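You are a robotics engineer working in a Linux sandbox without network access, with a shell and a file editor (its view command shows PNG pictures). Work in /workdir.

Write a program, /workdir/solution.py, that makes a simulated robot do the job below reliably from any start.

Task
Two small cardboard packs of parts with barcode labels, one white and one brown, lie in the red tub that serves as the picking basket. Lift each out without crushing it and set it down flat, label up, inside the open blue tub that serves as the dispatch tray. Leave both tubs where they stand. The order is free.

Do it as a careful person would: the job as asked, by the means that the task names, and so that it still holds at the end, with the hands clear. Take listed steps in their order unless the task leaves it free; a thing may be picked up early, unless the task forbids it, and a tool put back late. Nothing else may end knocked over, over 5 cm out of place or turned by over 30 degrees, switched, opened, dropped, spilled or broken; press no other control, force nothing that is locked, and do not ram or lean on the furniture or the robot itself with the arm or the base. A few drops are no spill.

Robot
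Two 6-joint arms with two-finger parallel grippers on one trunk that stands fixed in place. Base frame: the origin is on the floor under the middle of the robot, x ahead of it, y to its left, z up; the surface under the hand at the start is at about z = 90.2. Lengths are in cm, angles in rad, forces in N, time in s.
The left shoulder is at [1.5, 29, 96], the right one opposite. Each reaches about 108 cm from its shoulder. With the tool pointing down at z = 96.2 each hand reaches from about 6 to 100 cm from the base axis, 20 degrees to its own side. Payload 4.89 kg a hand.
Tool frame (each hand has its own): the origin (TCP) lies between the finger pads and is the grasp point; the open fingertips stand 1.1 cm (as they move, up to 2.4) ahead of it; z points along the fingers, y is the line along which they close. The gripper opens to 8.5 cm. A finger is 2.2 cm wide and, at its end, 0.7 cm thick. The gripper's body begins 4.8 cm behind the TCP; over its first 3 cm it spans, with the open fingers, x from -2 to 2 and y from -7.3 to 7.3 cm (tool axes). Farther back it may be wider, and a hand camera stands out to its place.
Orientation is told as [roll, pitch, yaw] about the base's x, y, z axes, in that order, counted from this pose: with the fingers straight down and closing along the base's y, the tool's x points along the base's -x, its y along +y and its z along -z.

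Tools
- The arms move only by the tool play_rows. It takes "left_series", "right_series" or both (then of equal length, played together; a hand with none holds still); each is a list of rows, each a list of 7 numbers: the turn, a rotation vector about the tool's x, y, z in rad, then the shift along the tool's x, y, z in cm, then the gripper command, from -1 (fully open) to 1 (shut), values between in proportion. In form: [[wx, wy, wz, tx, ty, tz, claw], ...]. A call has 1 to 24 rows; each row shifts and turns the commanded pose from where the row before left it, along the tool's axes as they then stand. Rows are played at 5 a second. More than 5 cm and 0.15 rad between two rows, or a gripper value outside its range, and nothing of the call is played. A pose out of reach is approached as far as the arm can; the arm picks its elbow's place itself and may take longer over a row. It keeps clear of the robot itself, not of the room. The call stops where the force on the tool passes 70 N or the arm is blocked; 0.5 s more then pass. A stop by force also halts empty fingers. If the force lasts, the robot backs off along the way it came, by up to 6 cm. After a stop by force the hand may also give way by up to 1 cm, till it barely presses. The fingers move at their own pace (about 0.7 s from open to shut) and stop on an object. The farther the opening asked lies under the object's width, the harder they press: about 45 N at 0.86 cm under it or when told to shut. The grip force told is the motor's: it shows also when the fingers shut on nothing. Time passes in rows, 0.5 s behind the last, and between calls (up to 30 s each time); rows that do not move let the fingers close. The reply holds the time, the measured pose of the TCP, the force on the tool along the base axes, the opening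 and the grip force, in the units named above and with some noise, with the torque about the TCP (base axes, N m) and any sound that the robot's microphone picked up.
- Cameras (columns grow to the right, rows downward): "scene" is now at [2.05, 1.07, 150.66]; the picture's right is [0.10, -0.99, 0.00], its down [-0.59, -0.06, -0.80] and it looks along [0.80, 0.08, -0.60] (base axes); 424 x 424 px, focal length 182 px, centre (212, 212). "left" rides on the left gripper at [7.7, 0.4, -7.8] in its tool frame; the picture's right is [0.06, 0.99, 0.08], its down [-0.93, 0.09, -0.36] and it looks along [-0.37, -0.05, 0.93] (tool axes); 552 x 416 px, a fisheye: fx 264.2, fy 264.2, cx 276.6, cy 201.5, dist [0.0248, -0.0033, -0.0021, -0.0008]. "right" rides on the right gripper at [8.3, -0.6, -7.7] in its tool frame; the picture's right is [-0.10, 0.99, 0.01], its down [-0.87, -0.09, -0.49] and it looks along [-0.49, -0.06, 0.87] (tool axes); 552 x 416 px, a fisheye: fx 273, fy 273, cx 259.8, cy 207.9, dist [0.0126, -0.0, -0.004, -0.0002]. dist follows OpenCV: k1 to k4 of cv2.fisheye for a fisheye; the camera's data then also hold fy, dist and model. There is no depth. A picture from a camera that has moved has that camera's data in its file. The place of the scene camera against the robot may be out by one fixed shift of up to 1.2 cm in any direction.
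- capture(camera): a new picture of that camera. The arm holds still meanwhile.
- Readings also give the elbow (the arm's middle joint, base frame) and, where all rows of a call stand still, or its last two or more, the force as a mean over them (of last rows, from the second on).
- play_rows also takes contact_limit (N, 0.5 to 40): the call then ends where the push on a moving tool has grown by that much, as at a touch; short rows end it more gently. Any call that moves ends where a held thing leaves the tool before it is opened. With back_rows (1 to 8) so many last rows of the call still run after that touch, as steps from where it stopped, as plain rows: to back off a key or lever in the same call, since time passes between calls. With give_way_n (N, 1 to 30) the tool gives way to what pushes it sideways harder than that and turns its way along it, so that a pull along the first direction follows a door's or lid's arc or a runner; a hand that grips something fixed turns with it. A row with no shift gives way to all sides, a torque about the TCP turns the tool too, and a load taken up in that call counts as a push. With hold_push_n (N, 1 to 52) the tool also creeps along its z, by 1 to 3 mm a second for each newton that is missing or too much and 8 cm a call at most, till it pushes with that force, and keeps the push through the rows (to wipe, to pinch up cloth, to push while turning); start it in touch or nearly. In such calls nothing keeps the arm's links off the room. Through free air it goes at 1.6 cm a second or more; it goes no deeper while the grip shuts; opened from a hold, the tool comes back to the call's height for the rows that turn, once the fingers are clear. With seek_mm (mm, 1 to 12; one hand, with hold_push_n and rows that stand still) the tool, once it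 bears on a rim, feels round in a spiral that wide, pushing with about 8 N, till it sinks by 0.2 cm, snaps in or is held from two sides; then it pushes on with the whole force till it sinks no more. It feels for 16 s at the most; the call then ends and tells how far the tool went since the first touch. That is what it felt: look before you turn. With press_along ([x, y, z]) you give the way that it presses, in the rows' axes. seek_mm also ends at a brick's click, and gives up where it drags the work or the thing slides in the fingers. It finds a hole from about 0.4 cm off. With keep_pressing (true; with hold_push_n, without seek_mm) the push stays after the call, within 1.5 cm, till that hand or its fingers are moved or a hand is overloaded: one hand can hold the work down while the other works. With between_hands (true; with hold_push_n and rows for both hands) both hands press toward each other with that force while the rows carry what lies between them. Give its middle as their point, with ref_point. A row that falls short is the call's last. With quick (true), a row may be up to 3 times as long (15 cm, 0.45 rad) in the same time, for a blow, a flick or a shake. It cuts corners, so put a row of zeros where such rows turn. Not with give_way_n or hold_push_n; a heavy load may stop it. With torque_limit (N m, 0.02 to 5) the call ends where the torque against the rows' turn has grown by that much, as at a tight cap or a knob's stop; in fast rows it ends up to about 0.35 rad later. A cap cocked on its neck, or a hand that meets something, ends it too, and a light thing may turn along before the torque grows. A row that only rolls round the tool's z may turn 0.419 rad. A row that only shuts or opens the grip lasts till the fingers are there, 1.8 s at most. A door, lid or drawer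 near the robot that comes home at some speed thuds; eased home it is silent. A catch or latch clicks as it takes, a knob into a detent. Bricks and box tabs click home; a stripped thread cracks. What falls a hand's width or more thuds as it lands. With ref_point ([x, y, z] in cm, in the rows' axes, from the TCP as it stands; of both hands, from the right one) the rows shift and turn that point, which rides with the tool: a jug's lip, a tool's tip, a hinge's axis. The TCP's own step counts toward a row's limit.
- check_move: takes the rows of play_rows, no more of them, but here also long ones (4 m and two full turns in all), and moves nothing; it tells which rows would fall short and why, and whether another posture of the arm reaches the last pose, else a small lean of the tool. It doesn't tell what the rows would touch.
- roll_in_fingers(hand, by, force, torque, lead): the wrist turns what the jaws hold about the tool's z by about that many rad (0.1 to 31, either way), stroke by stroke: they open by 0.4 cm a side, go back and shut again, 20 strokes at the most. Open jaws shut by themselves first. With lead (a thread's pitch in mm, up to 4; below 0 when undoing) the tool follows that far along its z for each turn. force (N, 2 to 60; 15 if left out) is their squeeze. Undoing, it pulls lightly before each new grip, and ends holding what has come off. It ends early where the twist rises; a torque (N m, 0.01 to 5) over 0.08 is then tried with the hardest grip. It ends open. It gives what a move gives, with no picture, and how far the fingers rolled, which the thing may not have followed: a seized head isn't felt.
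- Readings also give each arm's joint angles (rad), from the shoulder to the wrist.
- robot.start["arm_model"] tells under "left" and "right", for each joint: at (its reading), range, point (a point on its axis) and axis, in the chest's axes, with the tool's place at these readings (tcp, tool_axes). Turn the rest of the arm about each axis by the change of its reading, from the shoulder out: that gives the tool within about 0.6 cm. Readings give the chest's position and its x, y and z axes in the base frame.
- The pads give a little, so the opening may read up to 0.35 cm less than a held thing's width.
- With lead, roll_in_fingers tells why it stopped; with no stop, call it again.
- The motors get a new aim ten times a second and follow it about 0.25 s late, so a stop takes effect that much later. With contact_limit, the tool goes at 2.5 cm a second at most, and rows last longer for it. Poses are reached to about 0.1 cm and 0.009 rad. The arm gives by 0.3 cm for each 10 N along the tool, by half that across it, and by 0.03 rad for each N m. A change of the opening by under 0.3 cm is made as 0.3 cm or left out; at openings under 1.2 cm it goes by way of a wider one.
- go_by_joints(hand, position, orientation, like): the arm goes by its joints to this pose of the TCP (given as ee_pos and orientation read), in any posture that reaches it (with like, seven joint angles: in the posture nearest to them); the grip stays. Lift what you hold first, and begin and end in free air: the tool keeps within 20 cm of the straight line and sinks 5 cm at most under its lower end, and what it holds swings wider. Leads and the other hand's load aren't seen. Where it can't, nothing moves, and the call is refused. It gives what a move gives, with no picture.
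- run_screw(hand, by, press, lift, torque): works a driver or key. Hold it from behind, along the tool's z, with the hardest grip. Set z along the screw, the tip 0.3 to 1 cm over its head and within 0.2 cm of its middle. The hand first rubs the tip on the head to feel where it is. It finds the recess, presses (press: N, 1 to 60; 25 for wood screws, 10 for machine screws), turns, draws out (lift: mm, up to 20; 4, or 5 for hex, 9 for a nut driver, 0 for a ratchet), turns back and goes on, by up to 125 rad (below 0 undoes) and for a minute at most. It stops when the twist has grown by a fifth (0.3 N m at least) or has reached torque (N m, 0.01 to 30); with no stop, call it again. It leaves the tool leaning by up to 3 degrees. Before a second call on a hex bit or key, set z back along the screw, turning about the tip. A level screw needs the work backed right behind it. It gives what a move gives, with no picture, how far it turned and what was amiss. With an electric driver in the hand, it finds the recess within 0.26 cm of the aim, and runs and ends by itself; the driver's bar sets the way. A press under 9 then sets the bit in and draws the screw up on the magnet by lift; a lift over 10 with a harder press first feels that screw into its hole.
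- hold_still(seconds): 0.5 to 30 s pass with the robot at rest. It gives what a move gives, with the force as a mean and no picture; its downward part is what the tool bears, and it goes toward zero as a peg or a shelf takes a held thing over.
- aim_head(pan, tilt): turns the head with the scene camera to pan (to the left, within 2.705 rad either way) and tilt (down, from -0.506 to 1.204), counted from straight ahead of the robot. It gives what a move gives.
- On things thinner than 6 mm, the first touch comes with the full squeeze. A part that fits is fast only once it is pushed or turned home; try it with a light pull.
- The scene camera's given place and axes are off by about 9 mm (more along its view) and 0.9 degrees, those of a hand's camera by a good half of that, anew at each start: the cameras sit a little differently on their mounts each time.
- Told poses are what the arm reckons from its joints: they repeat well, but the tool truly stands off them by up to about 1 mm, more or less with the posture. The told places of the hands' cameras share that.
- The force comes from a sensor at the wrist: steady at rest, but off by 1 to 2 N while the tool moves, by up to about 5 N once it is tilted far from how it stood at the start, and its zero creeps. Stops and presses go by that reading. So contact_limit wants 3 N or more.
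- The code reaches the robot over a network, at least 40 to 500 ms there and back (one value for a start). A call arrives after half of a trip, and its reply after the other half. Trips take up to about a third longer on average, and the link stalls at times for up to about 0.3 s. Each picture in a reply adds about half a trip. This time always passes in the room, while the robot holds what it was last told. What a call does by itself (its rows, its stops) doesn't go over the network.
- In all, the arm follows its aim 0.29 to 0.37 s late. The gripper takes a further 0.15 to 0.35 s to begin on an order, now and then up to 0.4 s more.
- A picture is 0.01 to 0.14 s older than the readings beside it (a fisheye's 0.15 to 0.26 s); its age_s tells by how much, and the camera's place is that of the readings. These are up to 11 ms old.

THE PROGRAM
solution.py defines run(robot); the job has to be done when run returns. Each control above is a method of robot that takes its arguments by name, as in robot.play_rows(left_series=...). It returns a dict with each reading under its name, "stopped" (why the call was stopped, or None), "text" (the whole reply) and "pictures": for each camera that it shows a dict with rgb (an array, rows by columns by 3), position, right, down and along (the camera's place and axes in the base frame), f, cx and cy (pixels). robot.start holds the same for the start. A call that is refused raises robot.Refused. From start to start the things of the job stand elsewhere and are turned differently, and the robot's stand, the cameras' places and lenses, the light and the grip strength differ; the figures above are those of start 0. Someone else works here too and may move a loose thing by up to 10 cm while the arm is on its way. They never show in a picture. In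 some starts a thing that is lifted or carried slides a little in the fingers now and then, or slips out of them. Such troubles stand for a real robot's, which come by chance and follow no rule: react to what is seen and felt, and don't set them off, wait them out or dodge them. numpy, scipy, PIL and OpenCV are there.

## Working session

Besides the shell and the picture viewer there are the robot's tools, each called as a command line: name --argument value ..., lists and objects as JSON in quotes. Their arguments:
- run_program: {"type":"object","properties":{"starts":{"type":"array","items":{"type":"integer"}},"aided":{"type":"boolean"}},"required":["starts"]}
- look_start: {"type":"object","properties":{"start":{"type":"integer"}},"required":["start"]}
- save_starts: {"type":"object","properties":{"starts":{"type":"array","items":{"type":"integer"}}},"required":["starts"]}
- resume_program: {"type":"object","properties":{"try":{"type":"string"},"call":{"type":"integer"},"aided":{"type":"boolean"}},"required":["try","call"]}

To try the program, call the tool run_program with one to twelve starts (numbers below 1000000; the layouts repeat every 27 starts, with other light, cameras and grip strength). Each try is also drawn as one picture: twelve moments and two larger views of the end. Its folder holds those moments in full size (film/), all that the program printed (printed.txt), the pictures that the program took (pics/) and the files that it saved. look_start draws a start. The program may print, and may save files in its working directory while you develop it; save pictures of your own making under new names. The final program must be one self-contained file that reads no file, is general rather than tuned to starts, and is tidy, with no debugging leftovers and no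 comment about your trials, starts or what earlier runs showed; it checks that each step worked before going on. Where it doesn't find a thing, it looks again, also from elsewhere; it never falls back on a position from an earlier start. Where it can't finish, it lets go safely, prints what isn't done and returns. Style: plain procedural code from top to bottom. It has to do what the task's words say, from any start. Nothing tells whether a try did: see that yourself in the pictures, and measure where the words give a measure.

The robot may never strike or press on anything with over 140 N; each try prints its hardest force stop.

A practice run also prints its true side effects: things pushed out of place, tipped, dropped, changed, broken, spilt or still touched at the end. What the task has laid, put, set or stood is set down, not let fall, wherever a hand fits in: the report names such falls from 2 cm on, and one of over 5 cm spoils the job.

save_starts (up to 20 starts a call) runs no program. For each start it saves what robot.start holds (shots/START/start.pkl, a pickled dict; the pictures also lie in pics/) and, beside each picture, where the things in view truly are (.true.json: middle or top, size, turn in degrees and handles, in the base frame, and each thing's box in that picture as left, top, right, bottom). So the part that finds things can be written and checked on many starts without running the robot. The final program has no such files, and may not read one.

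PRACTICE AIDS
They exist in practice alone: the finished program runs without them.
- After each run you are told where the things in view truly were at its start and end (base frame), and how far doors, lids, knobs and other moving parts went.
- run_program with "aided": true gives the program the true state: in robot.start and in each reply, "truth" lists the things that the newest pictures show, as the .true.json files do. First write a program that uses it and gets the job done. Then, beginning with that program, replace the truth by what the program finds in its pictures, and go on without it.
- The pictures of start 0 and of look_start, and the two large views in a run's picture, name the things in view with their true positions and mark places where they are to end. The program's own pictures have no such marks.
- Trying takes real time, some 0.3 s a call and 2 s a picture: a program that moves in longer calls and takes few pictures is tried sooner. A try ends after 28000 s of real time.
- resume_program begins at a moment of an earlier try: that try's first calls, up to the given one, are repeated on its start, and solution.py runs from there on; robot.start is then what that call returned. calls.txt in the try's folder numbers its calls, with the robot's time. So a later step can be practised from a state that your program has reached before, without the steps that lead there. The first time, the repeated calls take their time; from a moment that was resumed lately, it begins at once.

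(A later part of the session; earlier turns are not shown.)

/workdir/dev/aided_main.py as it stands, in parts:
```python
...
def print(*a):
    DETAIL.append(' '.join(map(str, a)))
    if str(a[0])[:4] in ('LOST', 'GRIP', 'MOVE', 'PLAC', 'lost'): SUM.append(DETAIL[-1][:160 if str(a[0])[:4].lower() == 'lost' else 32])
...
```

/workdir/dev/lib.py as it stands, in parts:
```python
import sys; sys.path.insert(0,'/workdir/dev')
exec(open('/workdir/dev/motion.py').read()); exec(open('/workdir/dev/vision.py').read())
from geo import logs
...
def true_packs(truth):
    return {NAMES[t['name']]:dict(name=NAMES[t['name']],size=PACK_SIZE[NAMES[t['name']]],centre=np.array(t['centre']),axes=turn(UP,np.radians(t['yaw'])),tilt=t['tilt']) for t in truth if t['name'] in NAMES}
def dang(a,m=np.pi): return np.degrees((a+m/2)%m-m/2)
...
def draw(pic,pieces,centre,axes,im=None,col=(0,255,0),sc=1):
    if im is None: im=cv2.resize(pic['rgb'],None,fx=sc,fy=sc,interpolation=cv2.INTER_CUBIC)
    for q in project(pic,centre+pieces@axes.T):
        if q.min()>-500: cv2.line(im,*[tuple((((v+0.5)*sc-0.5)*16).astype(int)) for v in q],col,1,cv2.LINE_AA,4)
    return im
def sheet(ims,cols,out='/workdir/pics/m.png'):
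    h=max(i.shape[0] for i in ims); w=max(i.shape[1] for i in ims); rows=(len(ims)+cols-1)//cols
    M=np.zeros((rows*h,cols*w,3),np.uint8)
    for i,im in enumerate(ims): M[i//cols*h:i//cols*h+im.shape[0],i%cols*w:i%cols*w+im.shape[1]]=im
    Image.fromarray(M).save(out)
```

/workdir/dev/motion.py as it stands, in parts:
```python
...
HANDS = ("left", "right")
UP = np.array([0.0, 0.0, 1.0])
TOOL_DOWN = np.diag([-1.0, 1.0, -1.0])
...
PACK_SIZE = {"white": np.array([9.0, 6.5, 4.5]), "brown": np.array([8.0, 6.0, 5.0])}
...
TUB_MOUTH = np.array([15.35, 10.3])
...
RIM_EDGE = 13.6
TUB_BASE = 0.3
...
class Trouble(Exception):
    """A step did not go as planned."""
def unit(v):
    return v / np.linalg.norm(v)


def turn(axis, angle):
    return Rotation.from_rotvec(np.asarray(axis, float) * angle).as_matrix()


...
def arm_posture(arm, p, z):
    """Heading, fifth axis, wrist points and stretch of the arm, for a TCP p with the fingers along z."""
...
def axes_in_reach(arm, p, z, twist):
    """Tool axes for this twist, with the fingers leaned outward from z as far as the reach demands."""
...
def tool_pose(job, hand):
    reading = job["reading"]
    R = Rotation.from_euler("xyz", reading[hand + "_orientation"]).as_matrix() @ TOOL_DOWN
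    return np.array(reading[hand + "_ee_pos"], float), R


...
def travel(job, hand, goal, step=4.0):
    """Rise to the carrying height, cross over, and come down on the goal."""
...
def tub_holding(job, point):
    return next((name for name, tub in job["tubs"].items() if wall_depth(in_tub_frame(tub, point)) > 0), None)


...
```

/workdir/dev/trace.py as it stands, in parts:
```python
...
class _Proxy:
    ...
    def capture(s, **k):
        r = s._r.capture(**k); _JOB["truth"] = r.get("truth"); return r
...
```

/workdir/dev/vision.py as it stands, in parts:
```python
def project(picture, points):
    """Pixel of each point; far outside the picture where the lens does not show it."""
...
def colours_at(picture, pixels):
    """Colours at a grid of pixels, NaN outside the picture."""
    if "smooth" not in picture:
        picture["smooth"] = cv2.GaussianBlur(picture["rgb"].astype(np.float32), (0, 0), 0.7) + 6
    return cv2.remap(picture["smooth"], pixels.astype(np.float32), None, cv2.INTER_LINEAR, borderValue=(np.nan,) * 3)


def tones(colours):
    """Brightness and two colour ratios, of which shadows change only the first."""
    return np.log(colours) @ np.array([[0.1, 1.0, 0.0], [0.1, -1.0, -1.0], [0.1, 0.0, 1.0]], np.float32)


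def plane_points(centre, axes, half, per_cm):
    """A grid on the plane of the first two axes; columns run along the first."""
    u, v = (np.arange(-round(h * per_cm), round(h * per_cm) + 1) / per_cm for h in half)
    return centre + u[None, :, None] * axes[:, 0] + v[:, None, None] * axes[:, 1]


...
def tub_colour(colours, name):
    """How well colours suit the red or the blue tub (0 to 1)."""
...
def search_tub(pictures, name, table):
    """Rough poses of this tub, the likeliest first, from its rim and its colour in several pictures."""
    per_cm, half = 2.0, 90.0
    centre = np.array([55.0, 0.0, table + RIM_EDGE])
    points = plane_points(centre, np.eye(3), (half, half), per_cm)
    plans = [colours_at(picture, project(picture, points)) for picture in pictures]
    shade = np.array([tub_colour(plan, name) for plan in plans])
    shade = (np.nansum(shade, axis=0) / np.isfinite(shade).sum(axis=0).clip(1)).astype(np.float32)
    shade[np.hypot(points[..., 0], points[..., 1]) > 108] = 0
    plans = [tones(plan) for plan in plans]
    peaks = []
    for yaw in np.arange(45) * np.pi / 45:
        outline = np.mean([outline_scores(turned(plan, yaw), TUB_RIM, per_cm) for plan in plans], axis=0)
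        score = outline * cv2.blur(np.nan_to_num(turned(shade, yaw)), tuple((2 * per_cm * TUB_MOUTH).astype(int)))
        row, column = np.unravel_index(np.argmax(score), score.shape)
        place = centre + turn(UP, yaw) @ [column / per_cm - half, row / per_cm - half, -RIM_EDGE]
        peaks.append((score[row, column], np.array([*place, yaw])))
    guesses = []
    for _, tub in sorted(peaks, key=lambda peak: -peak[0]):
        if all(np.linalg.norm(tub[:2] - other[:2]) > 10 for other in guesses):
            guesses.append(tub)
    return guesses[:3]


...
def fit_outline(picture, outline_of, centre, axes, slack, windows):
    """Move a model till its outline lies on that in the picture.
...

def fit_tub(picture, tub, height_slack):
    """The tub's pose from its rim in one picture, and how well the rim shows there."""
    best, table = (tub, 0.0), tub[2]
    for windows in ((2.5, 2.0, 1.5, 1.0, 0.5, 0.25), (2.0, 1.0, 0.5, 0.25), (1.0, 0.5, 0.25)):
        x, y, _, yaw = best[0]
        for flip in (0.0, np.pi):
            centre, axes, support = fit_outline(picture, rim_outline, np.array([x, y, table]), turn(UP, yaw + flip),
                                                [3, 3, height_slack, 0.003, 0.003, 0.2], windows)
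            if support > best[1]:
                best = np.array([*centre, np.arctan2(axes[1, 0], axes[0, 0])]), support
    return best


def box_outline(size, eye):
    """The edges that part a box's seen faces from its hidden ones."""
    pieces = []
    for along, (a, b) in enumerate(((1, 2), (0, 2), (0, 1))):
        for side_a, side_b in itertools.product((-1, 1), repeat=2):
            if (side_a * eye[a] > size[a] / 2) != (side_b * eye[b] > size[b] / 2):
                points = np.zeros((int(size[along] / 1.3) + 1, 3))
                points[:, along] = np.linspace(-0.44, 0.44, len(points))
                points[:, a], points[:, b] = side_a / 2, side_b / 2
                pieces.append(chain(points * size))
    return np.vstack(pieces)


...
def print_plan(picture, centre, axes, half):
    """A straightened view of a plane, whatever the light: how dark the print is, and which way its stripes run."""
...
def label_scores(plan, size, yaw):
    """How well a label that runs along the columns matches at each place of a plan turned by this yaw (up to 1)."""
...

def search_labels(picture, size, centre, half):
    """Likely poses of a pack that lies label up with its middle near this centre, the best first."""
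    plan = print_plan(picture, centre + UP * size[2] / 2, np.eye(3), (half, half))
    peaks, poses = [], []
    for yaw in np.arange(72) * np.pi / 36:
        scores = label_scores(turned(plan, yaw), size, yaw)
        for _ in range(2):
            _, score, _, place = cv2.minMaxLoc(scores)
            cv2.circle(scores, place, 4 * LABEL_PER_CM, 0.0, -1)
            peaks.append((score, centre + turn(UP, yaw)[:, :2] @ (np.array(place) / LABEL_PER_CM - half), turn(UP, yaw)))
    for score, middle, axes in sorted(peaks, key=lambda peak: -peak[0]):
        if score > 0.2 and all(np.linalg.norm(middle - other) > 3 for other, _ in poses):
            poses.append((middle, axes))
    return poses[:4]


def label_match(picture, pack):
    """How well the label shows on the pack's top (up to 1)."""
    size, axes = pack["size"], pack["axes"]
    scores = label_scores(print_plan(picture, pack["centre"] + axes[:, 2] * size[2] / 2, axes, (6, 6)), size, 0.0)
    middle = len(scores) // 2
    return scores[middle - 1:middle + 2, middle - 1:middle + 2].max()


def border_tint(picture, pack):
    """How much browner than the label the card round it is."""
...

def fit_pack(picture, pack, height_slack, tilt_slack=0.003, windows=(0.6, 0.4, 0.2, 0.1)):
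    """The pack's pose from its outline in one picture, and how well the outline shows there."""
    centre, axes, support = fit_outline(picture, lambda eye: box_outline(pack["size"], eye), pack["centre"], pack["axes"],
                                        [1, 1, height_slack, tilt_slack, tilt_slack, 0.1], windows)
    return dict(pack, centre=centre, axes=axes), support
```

```bash
cd /workdir/dev && cp main.py main_v1.py && cp motion.py motion_v1.py && cp vision.py vision_v1.py && cat > main.py <<'EOF'


def rest(job):
    job["reading"] = job["robot"].hold_still(seconds=0.5)


def look(job, camera):
    """A picture taken at rest, with the camera's place corrected as far as it is known."""
    rest(job)
    picture = dict(job["robot"].capture(camera=camera)["pictures"][camera])
    if camera in job["shift"]:
        picture["position"] = picture["position"] + tool_pose(job, camera)[1] @ job["shift"][camera]
    return picture


def go(job, hand, goal, step=4.0):
    """Travel through free air; any stop is trouble."""
    stopped = travel(job, hand, goal, step)
    if stopped:
        raise Trouble(f"the {hand} hand was stopped on its way: {stopped}")


def use(job, hand):
    """Give this hand the room over the table: the other one waits at its own side."""
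    if job["busy"] != hand:
        other, side = ("right", -1) if hand == "left" else ("left", 1)
        go(job, other, (np.array([35.0, 56.0 * side, job["table"] + 36]), turn(UP, 0.3 * side) @ TOOL_DOWN))
    job["busy"] = hand


def nearest_hand(job, places):
    return min(HANDS, key=lambda hand: max(np.hypot(*(p[:2] - job["arms"][hand]["base"][:2])) for p in places))


def floor_under(job, point):
    return job["table"] + (TUB_BASE if tub_holding(job, point) else 0.0)


def see_pack(job, picture, name, place, half):
    """Note where the pack lies if this picture shows it within half of this place, and return it."""
    pack = measure_pack(picture, name, np.array([place[0], place[1], job["table"]]), half)
    if pack:
        sight = pack["centre"] - picture["position"]
        raised = pack["centre"][2] - floor_under(job, pack["centre"]) - pack["size"][2] / 2
        pack["flat"] = raised < 1.5
        if pack["flat"]:
            pack["centre"] = pack["centre"] - sight * raised / sight[2]
        job["packs"][name] = pack
    return pack


def look_down(job, hand, place, yaw, height):
    """A picture from over this place, or from short of it, with the line of this yaw running across it."""
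    use(job, hand)
    away = place[:2] - job["arms"][hand]["base"][:2]
    heading, short = np.arctan2(away[1], away[0]), max(0.0, place[0] - FREE_AHEAD)
    R = turn(UP, heading + (yaw - heading) % np.pi - np.pi / 2) @ TOOL_DOWN
    R = turn([0, -1, 0], short / height) @ R
    go(job, hand, (np.array([place[0] - short, place[1], job["table"] + height]) + R[:, 0], R))
    return look(job, hand)


def look_into(job, hand, name, guess):
    """Measure a tub from above, and the packs in it. Returns whether the tub was found there."""
    for height, skew in ((31.0, 0.0), (36.0, 0.5), (36.0, -0.5)):
        picture = look_down(job, hand, guess, guess[3] + skew, height)
        tub = measure_tub(picture, name, np.array([guess[0], guess[1], job["table"], guess[3]]))
        if tub is not None:
            job["tubs"][name] = tub
            for colour in PACK_SIZE:
                see_pack(job, picture, colour, tub, 19.0)
            return True
    job["tubs"].pop(name, None)
    return False


def find_tubs(job):
    """Find both tubs from high up, then measure each from close by."""
    for x, left, right, pan in ((42.0, 38.0, -22.0, 0.2), (52.0, 58.0, -2.0, 0.5), (52.0, 15.0, -42.0, -0.3)):
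        for hand, y in sorted((("left", left), ("right", right)), key=lambda goal: goal[0] != job["busy"]):
            go(job, hand, (np.array([x, y, job["table"] + 40]), TOOL_DOWN))
        job["busy"] = None
        job["robot"].aim_head(pan=pan, tilt=0.8)
        pictures = [look(job, camera) for camera in ("scene", *HANDS)]
        guesses = {name: search_tub(pictures, name, job["table"]) for name in TUBS if name not in job["tubs"]}
        hand = nearest_hand(job, [*job["tubs"].values(), *(places[0] for places in guesses.values())])
        for name, places in guesses.items():
            for guess in places:
                if look_into(job, hand, name, guess):
                    break
        if len(job["tubs"]) == 2:
            return
    raise Trouble("the tubs were not both found")


def look_round(job):
    """Measure the tubs and packs afresh; a pack that does not show is sought from other sides and between the tubs."""
    job["packs"].clear()
    for name in TUBS:
        if not look_into(job, job["busy"], name, job["tubs"][name]):
            raise Trouble(f"the {name} tub is not where it was")
    blue, red = (job["tubs"][name] for name in TUBS)
    for share, skew in ((0.0, 0.9), (1.0, 0.9), (0.4, 0.0), (0.7, 0.0), (0.0, -0.9), (1.0, -0.9)):
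        missing = [name for name in PACK_SIZE if name not in job["packs"]]
        if missing:
            place = red + share * (blue - red)
            picture = look_down(job, job["busy"], place, place[3] + skew, 27.0)
            for name in missing:
                see_pack(job, picture, name, place, 26.0)


def calibrate(job, hand, pack):
    """Find the true place of the hand's camera, and the table's height, from three views round a pack."""
    arm, rows, values = job["arms"][hand], [], []
    top = pack["centre"] + UP * pack["size"][2] / 2
    ahead = arm_posture(arm, top, -UP)[0]
    use(job, hand)
    for twist, lean in ((-1.5, 0.0), (1.5, 0.0), (2.9, 0.45)):
        R = axes_in_reach(arm, top + 17 * UP, turn(np.cross(ahead, UP), lean) @ -UP, twist)
        go(job, hand, (top - 17.5 * R[:, 2], R))
        picture = look(job, hand)
        seen = measure_pack(picture, pack["name"], top - UP * pack["size"][2], 9.0)
        if seen is None:
            raise Trouble(f"the {pack['name']} pack was not seen from all sides")
        sight = unit(seen["centre"] - picture["position"])
        weight = (np.eye(3) - 0.8 * np.outer(sight, sight)) / 0.08
        rows.append(weight @ np.hstack([np.eye(3), -tool_pose(job, hand)[1]]))
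        values.append(weight @ seen["centre"])
    rows, values = np.vstack([*rows, np.eye(6)[3:] / 0.5]), np.concatenate([*values, np.zeros(3)])
    solution = np.linalg.lstsq(rows, values, rcond=None)[0]
    if np.linalg.norm(rows @ solution - values) > 6.5:
        raise Trouble(f"the views of the {pack['name']} pack do not agree")
    if not job["shift"]:
        job["table"] += solution[2] - pack["size"][2] / 2 - floor_under(job, solution[:3])
    job["shift"][hand] = solution[3:]
EOF
python3 - <<'EOF'
import re
p='/workdir/dev/vision.py'; s=open(p).read()
old=s[s.index('def fit_tub('):s.index('def box_outline')]
new='''def fit_tub(picture, tub):
    """The tub's pose from its rim in one picture, and how well the rim shows there."""
    best, table = (tub, 0.0), tub[2]
    for windows in ((2.5, 2.0, 1.5, 1.0, 0.5, 0.25), (2.0, 1.0, 0.5, 0.25), (1.0, 0.5, 0.25)):
        x, y, _, yaw = best[0]
        for flip in (0.0, np.pi):
            centre, axes, support = fit_outline(picture, rim_outline, np.array([x, y, table]), turn(UP, yaw + flip),
                                                [3, 3, 1, 0.003, 0.003, 0.2], windows)
            if support > best[1]:
                best = np.array([*centre[:2], table, np.arctan2(axes[1, 0], axes[0, 0])]), support
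    return best


def measure_tub(picture, name, guess):
    """The tub's pose (x, y, z of its foot and its yaw) if rim and colour bear it out, else None."""
    tub, support = fit_tub(picture, guess)
    if support < 0.8:
        found = fit_tub(picture, search_tub([picture], name, guess[2])[0])
        tub, support = max((tub, support), found, key=lambda fit: fit[1])
    mouth = plane_points(tub[:3] + UP * RIM_EDGE, turn(UP, tub[3]), TUB_MOUTH, 1.0)
    colour = np.median(np.nan_to_num(tub_colour(colours_at(picture, project(picture, mouth)), name)))
    return tub if support > 0.7 and colour > 0.15 else None


'''
s=s.replace(old,new)
s=s.replace('''    guesses = []
    for _, tub in sorted(peaks, key=lambda peak: -peak[0]):
        if all(np.linalg.norm(tub[:2] - other[:2]) > 10 for other in guesses):
            guesses.append(tub)
    return guesses[:3]
''','''    peaks.sort(key=lambda peak: -peak[0])
    guesses = []
    for score, tub in peaks:
        if score >= 0.8 * peaks[0][0] and all(np.linalg.norm(tub[:2] - other[:2]) > 10 for other in guesses):
            guesses.append(tub)
    return guesses[:2]
''')
s=s.rstrip('\n')+'''


def pack_score(picture, pack, support):
    """How well outline and label bear out this pack; 0 where they, or the colour of its card, speak against it."""
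    if support < 0.6:
        return 0.0
    label, tint = label_match(picture, pack), border_tint(picture, pack)
    coloured = abs(tint) < 0.25 if pack["name"] == "white" else tint > 0.25
    return support + label if coloured and label > 0.2 else 0.0


def measure_pack(picture, name, foot, half):
    """The pack that lies label up within half of this point of the floor, its distance judged by its size; or None."""
    size, best, found = PACK_SIZE[name], 1.0, None
    centre = foot + UP * size[2] / 2
    for (middle, axes), along in itertools.product(search_labels(picture, size, centre, half), (0, 1.1, -1.1, 2.2, -2.2)):
        pack, support = fit_pack(picture, {"name": name, "size": size, "centre": middle + along * axes[:, 0], "axes": axes})
        score = pack_score(picture, pack, support)
        if score > best and pack["centre"][2] > centre[2] - 2.5:
            best, found = score, pack
    return found and fit_pack(picture, found, windows=(0.3, 0.2, 0.1))[0]
'''
s=s.replace('def fit_pack(picture, pack, height_slack, tilt_slack=0.003,','def fit_pack(picture, pack, tilt_slack=0.003,').replace('[1, 1, height_slack, tilt_slack, tilt_slack, 0.1]','[1, 1, 1, tilt_slack, tilt_slack, 0.1]')
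open(p,'w').write(s)
EOF
cat > t_pack2.py <<'EOF'
from lib import *
import sys
from multiprocessing import Pool
def one(f):
    L=load(f); k=f.split('/')[-1]; rows=[]
    for i,e in enumerate(L):
        if e['cam']=='scene' or e['tag'] in ('held_pack','lift','over','find_tubs','<listcomp>'): continue
        P=true_packs(e['truth']); p=np.array(e['reading'][e['cam']+'_ee_pos']); pic=e['pic']
        z=[x['foot_top_z'][0] for e2 in L for x in e2['truth'] if x['name']=='storage tub'][0]
        if p[2]-z>38 or e['reading'][e['cam']+'_gripper_width']<7: continue
        for n in ('white','brown'):
            t=P.get(n); t0=time.time()
            pk=measure_pack(pic,n,np.array([p[0],p[1],z]),19); dt=time.time()-t0
            near=t is not None and t['tilt']<3 and np.linalg.norm(t['centre'][:2]-p[:2])<(4 if p[2]-z<25 else 12)
            if pk is None:
                if near: print('MISS',k,i,e['tag'],n,round(p[2]-z),flush=True)
                continue
            d=pk['centre']-t['centre'] if t else np.ones(3)*99
            sup=fit_pack(pic,pk,windows=(0.1,))[1]
            if np.linalg.norm(d[:2])>1.6: print('FALSE',k,i,e['tag'],n,d,sup,label_match(pic,pk),border_tint(pic,pk),flush=True)
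            elif near: rows.append((k,i,n,p[2]-z,d@t['axes'],dang(np.arctan2(pk['axes'][1,0],pk['axes'][0,0])-np.arctan2(t['axes'][1,0],t['axes'][0,0])),sup,label_match(pic,pk),border_tint(pic,pk),dt))
    return rows
if __name__=='__main__':
    import glob,os
    fs=[os.path.dirname(f) for a in sys.argv[1:] for f in sorted(glob.glob(f'/workdir/runs/{a}*/log.pkl'))]
    with Pool(2) as P: rows=sum(P.map(one,fs,1),[])
    pickle.dump(rows,open('/tmp/rows.pkl','wb'))
    for n in ('white','brown'):
        for lo,hi in ((0,6),(6,15),(15,25),(25,40)):
            r=[x for x in rows if x[2]==n and lo<x[3]<=hi]
            if r: print(n,lo,hi,len(r),*[f'{nm} {np.percentile([x[j] for x in r],[0,5,50,100])}' for nm,j in (('sup',6),('lab',7),('tint',8))],'ang',np.percentile([abs(x[5]) for x in r],[50,100]),'dmax',np.abs([x[4] for x in r]).max(0),'dz',np.mean([x[4][2] for x in r]).round(2),'t',np.mean([x[9] for x in r]).round(2))
EOF
cat >> lib.py <<'EOF'
def load(d):
    import glob
    if not d.startswith('/'): d='/workdir/runs/'+d
    return sum([pickle.load(open(f,'rb')) for f in sorted(glob.glob(d+'/log*.pkl'))],[])
cv2.setNumThreads(1)
EOF
OMP_NUM_THREADS=1 timeout 560 python3 t_pack2.py 010 011
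```

```text
FALSE 010_start13 19 still_there white [ -1.76 -55.44  -0.15] 0.7167296487992448 0.7206020979051997 0.37198615
FALSE 010_start13 24 look_down white [-12.97   0.39  -2.79] 0.9066316646781302 0.4633236820855643 0.16047049
FALSE 011_start1 11 still_there brown [-1.56  2.96 -0.3 ] 0.8158042244192265 0.2837046661649668 0.70222664
FALSE 011_start29 11 still_there brown [-1.    3.32  0.06] 0.7886733870813492 0.33802204546071024 0.611886
MISS 011_start3 24 look_down brown 31
FALSE 011_start31 18 still_there white [ 11.62 -64.28  -1.99] 0.7150958210372949 0.7199194031350117 0.07060099
FALSE 011_start31 19 still_there white [ 11.66 -64.27  -2.  ] 0.7456191634544701 0.7101496236414915 0.08336115
MISS 011_start3 28 look_down brown 31
white 0 6 11 sup [0.85 0.87 0.92 0.96] lab [0.49 0.56 0.69 0.8 ] tint [0.04 0.04 0.05 0.09] ang [0.38 1.09] dmax [0.41 0.3  0.37] dz 0.04 t 0.47
white 6 15 15 sup [0.85 0.85 0.88 0.91] lab [0.64 0.67 0.75 0.85] tint [0.02 0.03 0.05 0.09] ang [0.64 1.17] dmax [0.25 0.26 0.36] dz 0.07 t 0.47
white 15 25 23 sup [0.71 0.75 0.86 0.96] lab [0.53 0.58 0.74 0.81] tint [0.01 0.02 0.04 0.05] ang [0.46 2.46] dmax [0.35 0.14 0.68] dz 0.14 t 0.47
white 25 40 38 sup [0.78 0.86 0.97 0.99] lab [0.34 0.47 0.61 0.71] tint [-0.01 -0.    0.05  0.13] ang [0.32 1.83] dmax [0.73 0.92 1.23] dz 0.42 t 0.46
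brown 0 6 16 sup [0.76 0.81 0.93 0.97] lab [0.32 0.33 0.51 0.74] tint [0.62 0.66 0.93 1.31] ang [0.3  0.97] dmax [0.44 0.24 0.28] dz -0.05 t 0.46
brown 6 15 13 sup [0.8  0.81 0.88 0.92] lab [0.33 0.52 0.75 0.8 ] tint [0.53 0.56 0.77 1.26] ang [0.33 1.01] dmax [0.31 0.17 0.34] dz -0.05 t 0.46
brown 15 25 42 sup [0.7  0.78 0.89 0.97] lab [0.32 0.37 0.65 0.77] tint [0.32 0.42 0.6  0.95] ang [0.41 1.53] dmax [0.69 1.15 2.24] dz -0.26 t 0.46
brown 25 40 37 sup [0.78 0.81 0.96 0.99] lab [0.24 0.28 0.56 0.7 ] tint [0.27 0.37 0.54 0.82] ang [0.48 2.04] dmax [0.64 1.03 1.14] dz -0.03 t 0.45
```

```bash
cd /workdir/dev && cat > show.py <<'EOF'
from lib import *
ims=[]
for a in sys.argv[1:]:
    k,i=a.split(':'); L=load(k); e=L[int(i)]; pic=e['pic']; p=np.array(e['reading'][e['cam']+'_ee_pos']) if e['cam']!='scene' else np.array([50,0,0])
    im=pic['rgb'].copy()
    for n,col in (('white',(0,255,0)),('brown',(255,255,0))):
        pk=measure_pack(pic,n,np.array([p[0],p[1],e['table']]),19)
        if pk:
            draw(pic,box_outline(pk['size'],(pic['position']-pk['centre'])@pk['axes']),pk['centre'],pk['axes'],im,col)
            print(a,n,pk['centre'],fit_pack(pic,pk,windows=(0.1,))[1],label_match(pic,pk),border_tint(pic,pk))
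    cv2.putText(im,a,(5,15),0,0.5,(255,255,255)); ims.append(im)
sheet(ims,3)
EOF
python3 show.py 010_start13:19 010_start13:24 011_start1:11 011_start29:11 011_start31:18 011_start3:24
```

```text
010_start13:19 brown [55.65 -2.45 92.38] 0.9513937188512825 0.7317890133546912 0.8060461
010_start13:24 white [44.17 52.64 89.18] 0.9083804860097435 0.46539775234196823 0.16986036
010_start13:24 brown [44.88 51.48 92.99] 0.7840572024180619 0.48014725430239974 0.2857828
011_start1:11 white [60.2  53.12 92.58] 0.859346273444343 0.7216947583583443 0.04988289
011_start1:11 brown [63.24 45.06 92.7 ] 0.8159807760971736 0.28354692443196505 0.70097697
011_start29:11 white [61.38  1.   92.2 ] 0.8807696424080484 0.8468618128305948 0.02089715
011_start29:11 brown [63.7  -7.28 92.46] 0.7880502242232627 0.33737602416847984 0.61152864
011_start31:18 brown [ 61.01 -16.01  93.28] 0.9729103455949456 0.8026945718675181 0.8215089
```

View /workdir/pics/m.png

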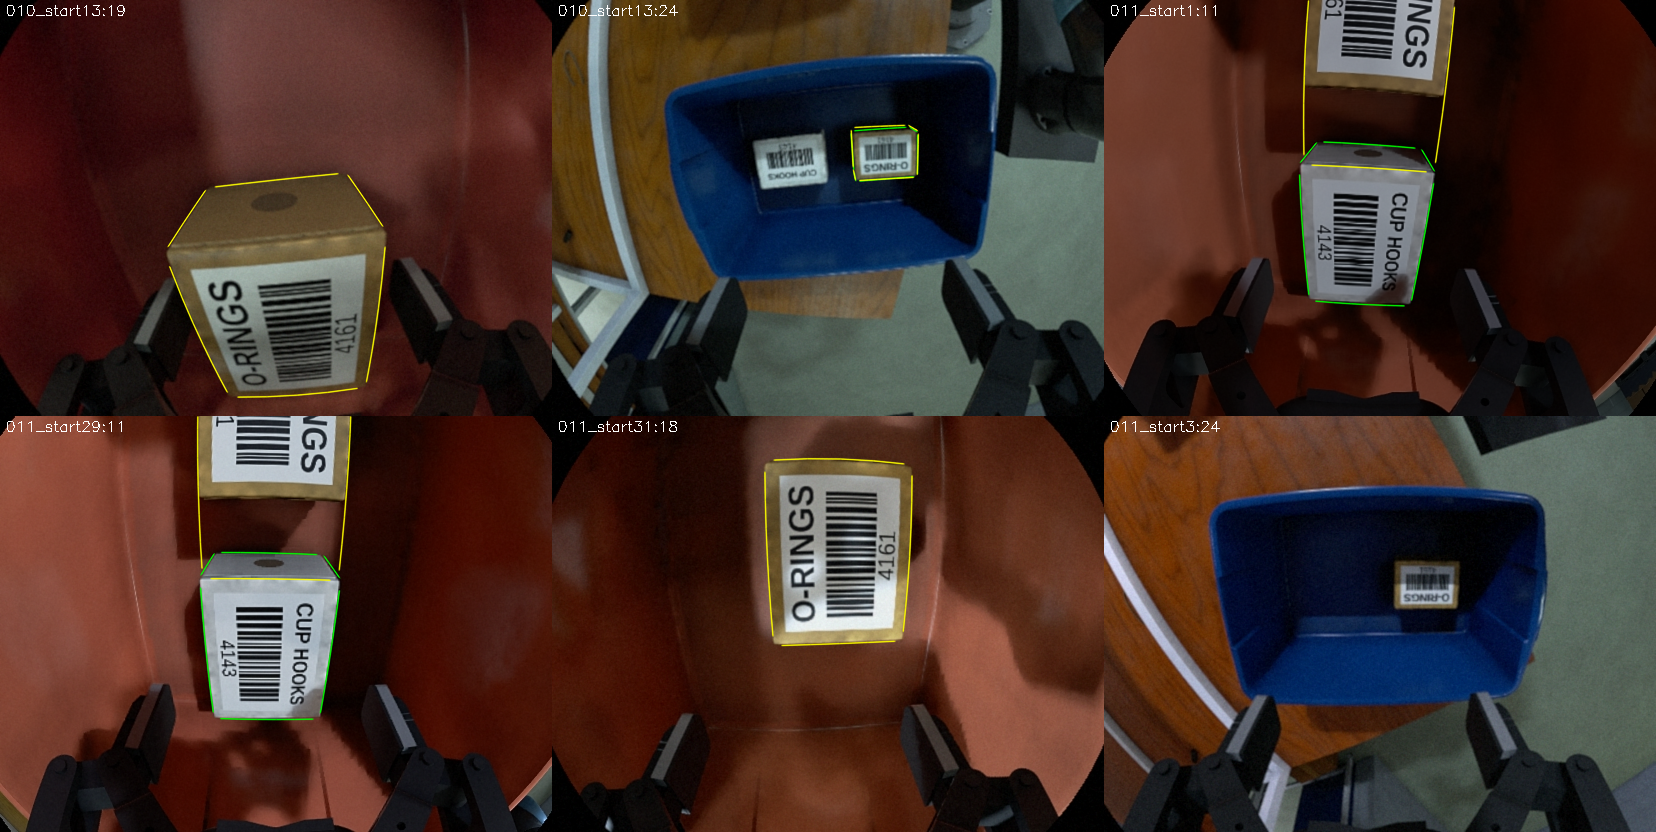

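```bash
cd /workdir/dev && cat > t8.py <<'EOF'
from lib import *
from multiprocessing import Pool
def tint2(picture,pack):
    size,axes=pack['size'],pack['axes']
    pts=plane_points(pack['centre']+axes[:,2]*size[2]/2,axes,0.49*size[:2],8)
    col=colours_at(picture,project(picture,pts)).reshape(-1,3); col=col[np.isfinite(col[:,0])]
    if len(col)<100: return 0,0,0
    t=tones(col); y=-t[:,2]; 
    bright=t[:,0]>np.percentile(t[:,0],70)
    y=y-np.median(y[bright]); s=t[:,1]-t[:,2]; s=s-np.median(s[bright])
    w=np.median(col[bright],axis=0); c=col/w
    return np.percentile(y,88),np.percentile(s,88),np.percentile(c[:,1]-c[:,2],88)
def one(f):
    L=load(f); k=f.split('/')[-1]; rows=[]
    z=[x['foot_top_z'][0] for e2 in L for x in e2['truth'] if x['name']=='storage tub'][0]
    for i,e in enumerate(L):
        if e['cam']=='scene' or e['tag'] in ('held_pack','lift','over','find_tubs','<listcomp>'): continue
        P=true_packs(e['truth']); p=np.array(e['reading'][e['cam']+'_ee_pos']); pic=e['pic']
        if p[2]-z>38 or e['reading'][e['cam']+'_gripper_width']<7: continue
        for n in ('white','brown'):
            size=PACK_SIZE[n]
            for rank,(cen,ax,sc) in enumerate(search2(pic,size,np.array([p[0],p[1],z+0.3+size[2]/2]),19)):
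                for along in (0,1.1,-1.1):
                    pk,sup=fit_pack(pic,dict(name=n,size=size,centre=cen+along*ax[:,0],axes=ax))
                    if sup<0.55: continue
                    top=lambda q: unit(q['centre']+UP*q['size'][2]/2-pic['position'])
                    who=min(P,key=lambda m:np.linalg.norm(top(P[m])-top(pk))) if P else None
                    d=np.linalg.norm(top(P[who])-top(pk))*np.linalg.norm(pk['centre']-pic['position']) if who else 99
                    rows.append(dict(k=k,i=i,h=p[2]-z,n=n,who=who if d<2.5 else None,d=d,sup=sup,lab=label_match(pic,pk),t0=border_tint(pic,pk),t=tint2(pic,pk),dz=pk['centre'][2]-z-0.3-size[2]/2,rank=rank,sc=sc,along=along,near=who and np.linalg.norm(P[who]['centre'][:2]-p[:2])<(4 if p[2]-z<25 else 12)))
    return rows
src=open('/workdir/dev/vision.py').read(); src=src[src.index('def search_labels'):src.index('def label_match')]
exec(src.replace('search_labels','search2').replace('score > 0.2','score > 0.1').replace('other, _ in','other, _, _ in').replace('poses.append((middle, axes))','poses.append((middle, axes, score))').replace('[:4]','[:6]'))
if __name__=='__main__':
    import glob,os
    fs=[os.path.dirname(f) for a in sys.argv[1:] for f in sorted(glob.glob(f'/workdir/runs/{a}*/log.pkl'))]
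    with Pool(2) as P: rows=sum(P.map(one,fs,1),[])
    pickle.dump(rows,open('/tmp/rows8.pkl','wb'))
EOF
OMP_NUM_THREADS=1 timeout 570 python3 t8.py 003 007 010 011; cat > t9.py <<'EOF'
from lib import *
rows=pickle.load(open('/tmp/rows8.pkl','rb'))
pc=lambda v: np.percentile(v,[0,1,10,50,90,99,100])
for n in ('white','brown'):
    for who in ('white','brown',None):
        r=[x for x in rows if x['n']==n and x['who']==who and x['sup']+x['lab']>0.95 and x['lab']>0.15]
        print(n,'on',who,len(r))
        if r:
            for nm,f in (('t0',lambda x:x['t0']),('y',lambda x:x['t'][0]),('s',lambda x:x['t'][1]),('lin',lambda x:x['t'][2]),('dz',lambda x:x['dz']),('sum',lambda x:x['sup']+x['lab']),('sc',lambda x:x['sc']),('rank',lambda x:x['rank'])): print('    ',nm,pc([f(x) for x in r]))
EOF
python3 t9.py
```

```text
white on white 818
     t0 [-0.02 -0.01  0.01  0.04  0.06  0.12  0.13]
     y [0.01 0.01 0.02 0.04 0.1  0.19 0.31]
     s [0.01 0.01 0.02 0.09 0.3  0.74 1.18]
     lin [0.01 0.01 0.01 0.02 0.05 0.08 0.08]
     dz [-1.11 -0.94 -0.49  0.13  0.64  1.01  1.17]
     sum [0.96 1.   1.29 1.58 1.73 1.79 1.8 ]
     sc [0.21 0.34 0.52 0.69 0.77 0.81 0.82]
     rank [0. 0. 0. 0. 0. 1. 4.]
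white on brown 802
     t0 [-0.54  0.04  0.41  0.57  0.79  1.21  1.38]
     y [0.04 0.34 0.39 0.48 0.69 0.85 1.03]
     s [0.06 0.53 0.62 0.78 1.18 1.47 1.91]
     lin [0.04 0.14 0.16 0.19 0.23 0.26 0.28]
     dz [-2.63 -2.34 -1.57 -0.75 -0.1   0.32  1.41]
     sum [0.95 0.98 1.13 1.33 1.5  1.7  1.71]
     sc [0.18 0.26 0.37 0.54 0.65 0.76 0.81]
     rank [0. 0. 0. 1. 1. 2. 5.]
white on None 38
     t0 [0.   0.   0.01 0.04 0.69 0.94 0.95]
     y [0.01 0.01 0.01 0.4  0.63 0.7  0.73]
     s [0.01 0.01 0.02 0.97 1.4  1.51 1.52]
     lin [0.01 0.01 0.01 0.07 0.2  0.27 0.27]
     dz [-1.17 -1.16 -0.86 -0.5   0.12  0.35  0.35]
     sum [0.95 0.96 0.98 1.18 1.75 1.79 1.79]
     sc [0.23 0.23 0.25 0.39 0.78 0.79 0.79]
     rank [0.   0.   0.   1.   3.   4.63 5.  ]
brown on white 816
     t0 [-0.01 -0.    0.01  0.04  0.06  0.1   0.15]
     y [0.01 0.01 0.02 0.04 0.1  0.19 0.22]
     s [0.01 0.01 0.03 0.09 0.32 0.62 0.94]
     lin [0.   0.01 0.01 0.02 0.05 0.08 0.08]
     dz [-1.12 -0.85 -0.27  1.13  1.95  2.37  2.48]
     sum [0.96 1.01 1.27 1.54 1.74 1.79 1.81]
     sc [0.26 0.37 0.54 0.69 0.77 0.8  0.83]
     rank [0. 0. 0. 0. 1. 1. 4.]
brown on brown 823
     t0 [-0.    0.25  0.45  0.6   0.8   1.26  1.36]
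     y [0.04 0.31 0.39 0.48 0.66 0.81 0.99]
     s [0.06 0.5  0.6  0.74 1.11 1.39 2.02]
     lin [0.02 0.13 0.16 0.18 0.23 0.26 0.29]
     dz [-1.96 -1.58 -0.67 -0.09  0.48  1.03  1.35]
     sum [0.96 1.02 1.21 1.48 1.65 1.72 1.78]
     sc [0.25 0.31 0.43 0.61 0.71 0.76 0.8 ]
     rank [0.   0.   0.   1.   1.   1.78 5.  ]
brown on None 41
     t0 [-0.   -0.    0.01  0.05  0.71  0.84  0.9 ]
     y [0.01 0.01 0.03 0.4  0.63 0.72 0.72]
     s [0.02 0.02 0.05 1.02 1.39 1.52 1.52]
     lin [0.01 0.01 0.02 0.06 0.2  0.25 0.27]
     dz [-1.66 -1.29 -0.53 -0.09  0.58  1.11  1.12]
     sum [0.95 0.95 0.98 1.14 1.75 1.82 1.82]
     sc [0.22 0.23 0.27 0.44 0.79 0.81 0.81]
     rank [0. 0. 0. 1. 3. 3. 3.]
```

```bash
cd /workdir/dev && python3 - <<'EOF'
from lib import *
rows=pickle.load(open('/tmp/rows8.pkl','rb'))
seen=set()
for x in rows:
    if x['sup']+x['lab']>0.95 and x['lab']>0.15 and (x['who'] is None and (x['t'][2]>0.105)==(x['n']=='brown') or x['who']=='brown' and x['t'][2]<0.125) or x['k']=='011_start3' and x['i'] in (24,28) and x['n']=='brown':
        print(x['k'],x['i'],round(x['h']),x['n'],x['who'],np.array([x['d'],x['sup'],x['lab'],x['t'][2],x['dz'],x['sc'],x['rank'],x['along']]))
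EOF
```

```text
003_start0 22 22 brown brown [ 1.23  0.81  0.68  0.12 -1.81  0.71  0.   -1.1 ]
003_start3 6 9 white None [ 2.75  0.82  0.46  0.03 -0.77  0.41  1.    0.  ]
003_start3 7 3 brown None [ 4.79  0.79  0.25  0.11 -0.73  0.28  1.    1.1 ]
003_start5 6 9 white None [ 3.14  0.79  0.46  0.06 -0.39  0.45  1.   -1.1 ]
003_start5 7 3 white None [ 2.7   0.75  0.27  0.06 -0.51  0.24  4.   -1.1 ]
003_start5 7 3 brown None [ 5.88  0.7   0.28  0.13 -0.38  0.29  3.    0.  ]
003_start5 14 9 white None [ 5.94  0.88  0.84  0.02 -0.59  0.79  0.    0.  ]
003_start5 14 9 white None [ 5.95  0.88  0.84  0.02 -0.6   0.79  0.    1.1 ]
003_start5 14 9 white None [ 5.94  0.88  0.84  0.02 -0.58  0.79  0.   -1.1 ]
003_start6 6 9 white None [ 2.52  0.61  0.37  0.08 -0.16  0.31  1.    0.  ]
003_start8 14 9 white None [ 3.25  0.95  0.81  0.04 -0.66  0.76  0.    0.  ]
003_start8 14 9 white None [ 3.25  0.95  0.81  0.04 -0.66  0.76  0.    1.1 ]
003_start8 14 9 white None [ 3.25  0.95  0.8   0.04 -0.65  0.76  0.   -1.1 ]
003_start9 5 22 brown brown [ 1.33  0.8   0.71  0.11 -1.34  0.75  1.   -1.1 ]
003_start9 14 9 brown None [3.7  0.71 0.65 0.18 0.75 0.7  0.   0.  ]
003_start9 14 9 brown None [3.4  0.9  0.66 0.19 0.75 0.7  0.   1.1 ]
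003_start9 18 3 brown brown [ 0.8   0.58  0.56  0.02 -0.47  0.69  0.    1.1 ]
007_start11 6 9 white None [ 2.62  0.7   0.46  0.03 -0.33  0.45  0.   -1.1 ]
007_start13 8 9 brown brown [ 0.6   0.82  0.4   0.02 -1.41  0.49  1.   -1.1 ]
007_start27 6 9 brown None [ 3.16  0.82  0.45  0.18 -0.53  0.4   1.    1.1 ]
007_start27 7 3 brown None [ 6.06  0.62  0.33  0.16 -0.19  0.37  1.    0.  ]
007_start29 6 9 white None [ 5.45  0.75  0.34  0.1  -0.48  0.27  1.    0.  ]
007_start29 6 9 white None [ 3.83  0.8   0.39  0.06 -0.58  0.27  1.    1.1 ]
007_start29 7 3 white brown [ 2.14  0.7   0.32  0.11 -0.61  0.21  5.    0.  ]
007_start29 14 9 white None [ 4.3   0.93  0.86  0.01 -0.61  0.78  0.    0.  ]
007_start29 14 9 white None [ 4.31  0.93  0.86  0.01 -0.61  0.78  0.    1.1 ]
007_start29 14 9 white None [ 4.3   0.93  0.86  0.01 -0.61  0.78  0.   -1.1 ]
007_start29 22 10 brown None [ 4.9   0.76  0.26  0.14 -0.56  0.29  1.    0.  ]
007_start29 22 10 brown None [ 4.89  0.76  0.26  0.14 -0.55  0.29  1.   -1.1 ]
007_start30 6 9 white None [ 2.8   0.86  0.49  0.03  0.21  0.52  1.   -1.1 ]
007_start32 5 22 white None [ 3.19  0.88  0.45  0.03 -0.08  0.48  1.   -1.1 ]
007_start5 6 9 white None [ 3.25  0.83  0.44  0.06 -0.38  0.43  1.   -1.1 ]
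007_start5 7 3 brown None [ 5.52  0.7   0.26  0.13 -0.21  0.26  3.    0.  ]
011_start1 11 9 brown None [ 4.03  0.82  0.28  0.2  -0.3   0.36  1.    0.  ]
011_start1 11 9 brown None [ 2.73  0.85  0.17  0.21 -0.3   0.36  1.   -1.1 ]
011_start1 17 9 brown None [ 3.93  0.69  0.29  0.2  -0.23  0.37  1.    0.  ]
011_start1 17 9 brown None [ 2.63  0.82  0.17  0.21 -0.3   0.37  1.   -1.1 ]
011_start11 12 3 brown None [ 4.16  0.78  0.22  0.22 -0.15  0.24  1.    0.  ]
011_start11 16 22 white None [2.74 0.67 0.3  0.01 0.09 0.23 4.   0.  ]
011_start29 11 9 brown None [4.07 0.77 0.34 0.19 0.04 0.33 1.   0.  ]
011_start29 16 22 white None [ 2.72  0.63  0.33  0.01  0.35  0.25  5.   -1.1 ]
011_start29 19 4 white brown [2.36 0.73 0.27 0.11 0.01 0.22 5.   1.1 ]
011_start29 19 4 brown brown [ 1.19  0.66  0.33  0.12  0.07  0.64  0.   -1.1 ]
011_start3 12 9 brown None [3.3  0.62 0.38 0.27 0.03 0.48 1.   1.1 ]
011_start3 24 31 brown brown [0.22 0.88 0.   0.17 0.2  0.24 3.   0.  ]
011_start3 24 31 brown brown [0.2  0.89 0.   0.17 0.29 0.24 3.   1.1 ]
011_start3 28 31 brown None [22.39  0.63  0.    0.02 -0.08  0.26  1.    1.1 ]
011_start3 28 31 brown brown [ 0.64  0.64  0.22  0.14 -1.51  0.25  2.    0.  ]
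011_start3 28 31 brown brown [0.2  0.84 0.   0.17 0.24 0.25 2.   1.1 ]
011_start31 11 9 white brown [ 1.03  0.69  0.28  0.04 -1.36  0.41  1.   -1.1 ]
011_start31 11 9 brown brown [ 0.86  0.68  0.29  0.12 -0.88  0.46  1.   -1.1 ]
011_start8 10 22 brown brown [ 0.83  0.74  0.42  0.11 -1.17  0.49  1.   -1.1 ]
```

```bash
cd /workdir/dev && python3 - <<'EOF'
from lib import *
ims=[]
for k,i,n in (('011_start3',24,'brown'),('011_start3',21,'white'),('011_start11',19,'brown'),('010_start13',24,'brown')):
    e=load(k)[i]; pic=e['pic']; t=true_packs(e['truth'])[n]
    pk,sup=fit_pack(pic,t)
    best=max((label_match(pic,dict(pk,axes=pk['axes']@turn(UP,f))),f) for f in (0,np.pi)); print(k,i,sup,best)
    ax=pk['axes']@turn(UP,best[1]); top=pk['centre']+UP*pk['size'][2]/2
    plan=print_plan(pic,top,ax,(6,6))
    col=np.nan_to_num(colours_at(pic,project(pic,plane_points(top,ax,(6,6),25))))[:300,:300].clip(0,255).astype(np.uint8)
    g=lambda a: cv2.cvtColor(cv2.resize((a*255).clip(0,255).astype(np.uint8),(300,300),interpolation=cv2.INTER_NEAREST),cv2.COLOR_GRAY2RGB)
    ims+=[col,g(plan[...,0]+1),g(plan[...,1]/2+0.5),g(label_scores(plan,pk['size'],0))]
sheet(ims,4)
EOF
```

```text
011_start3 24 0.8931837025010593 (np.float64(0.0), 3.141592653589793)
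011_start3 21 0.9672478839120952 (np.float64(0.5386236680314541), 0)
011_start11 19 0.9354616384473768 (np.float64(0.3285030000965659), 0)
010_start13 24 0.7734248198976097 (np.float64(0.4803008368243099), 0)
```

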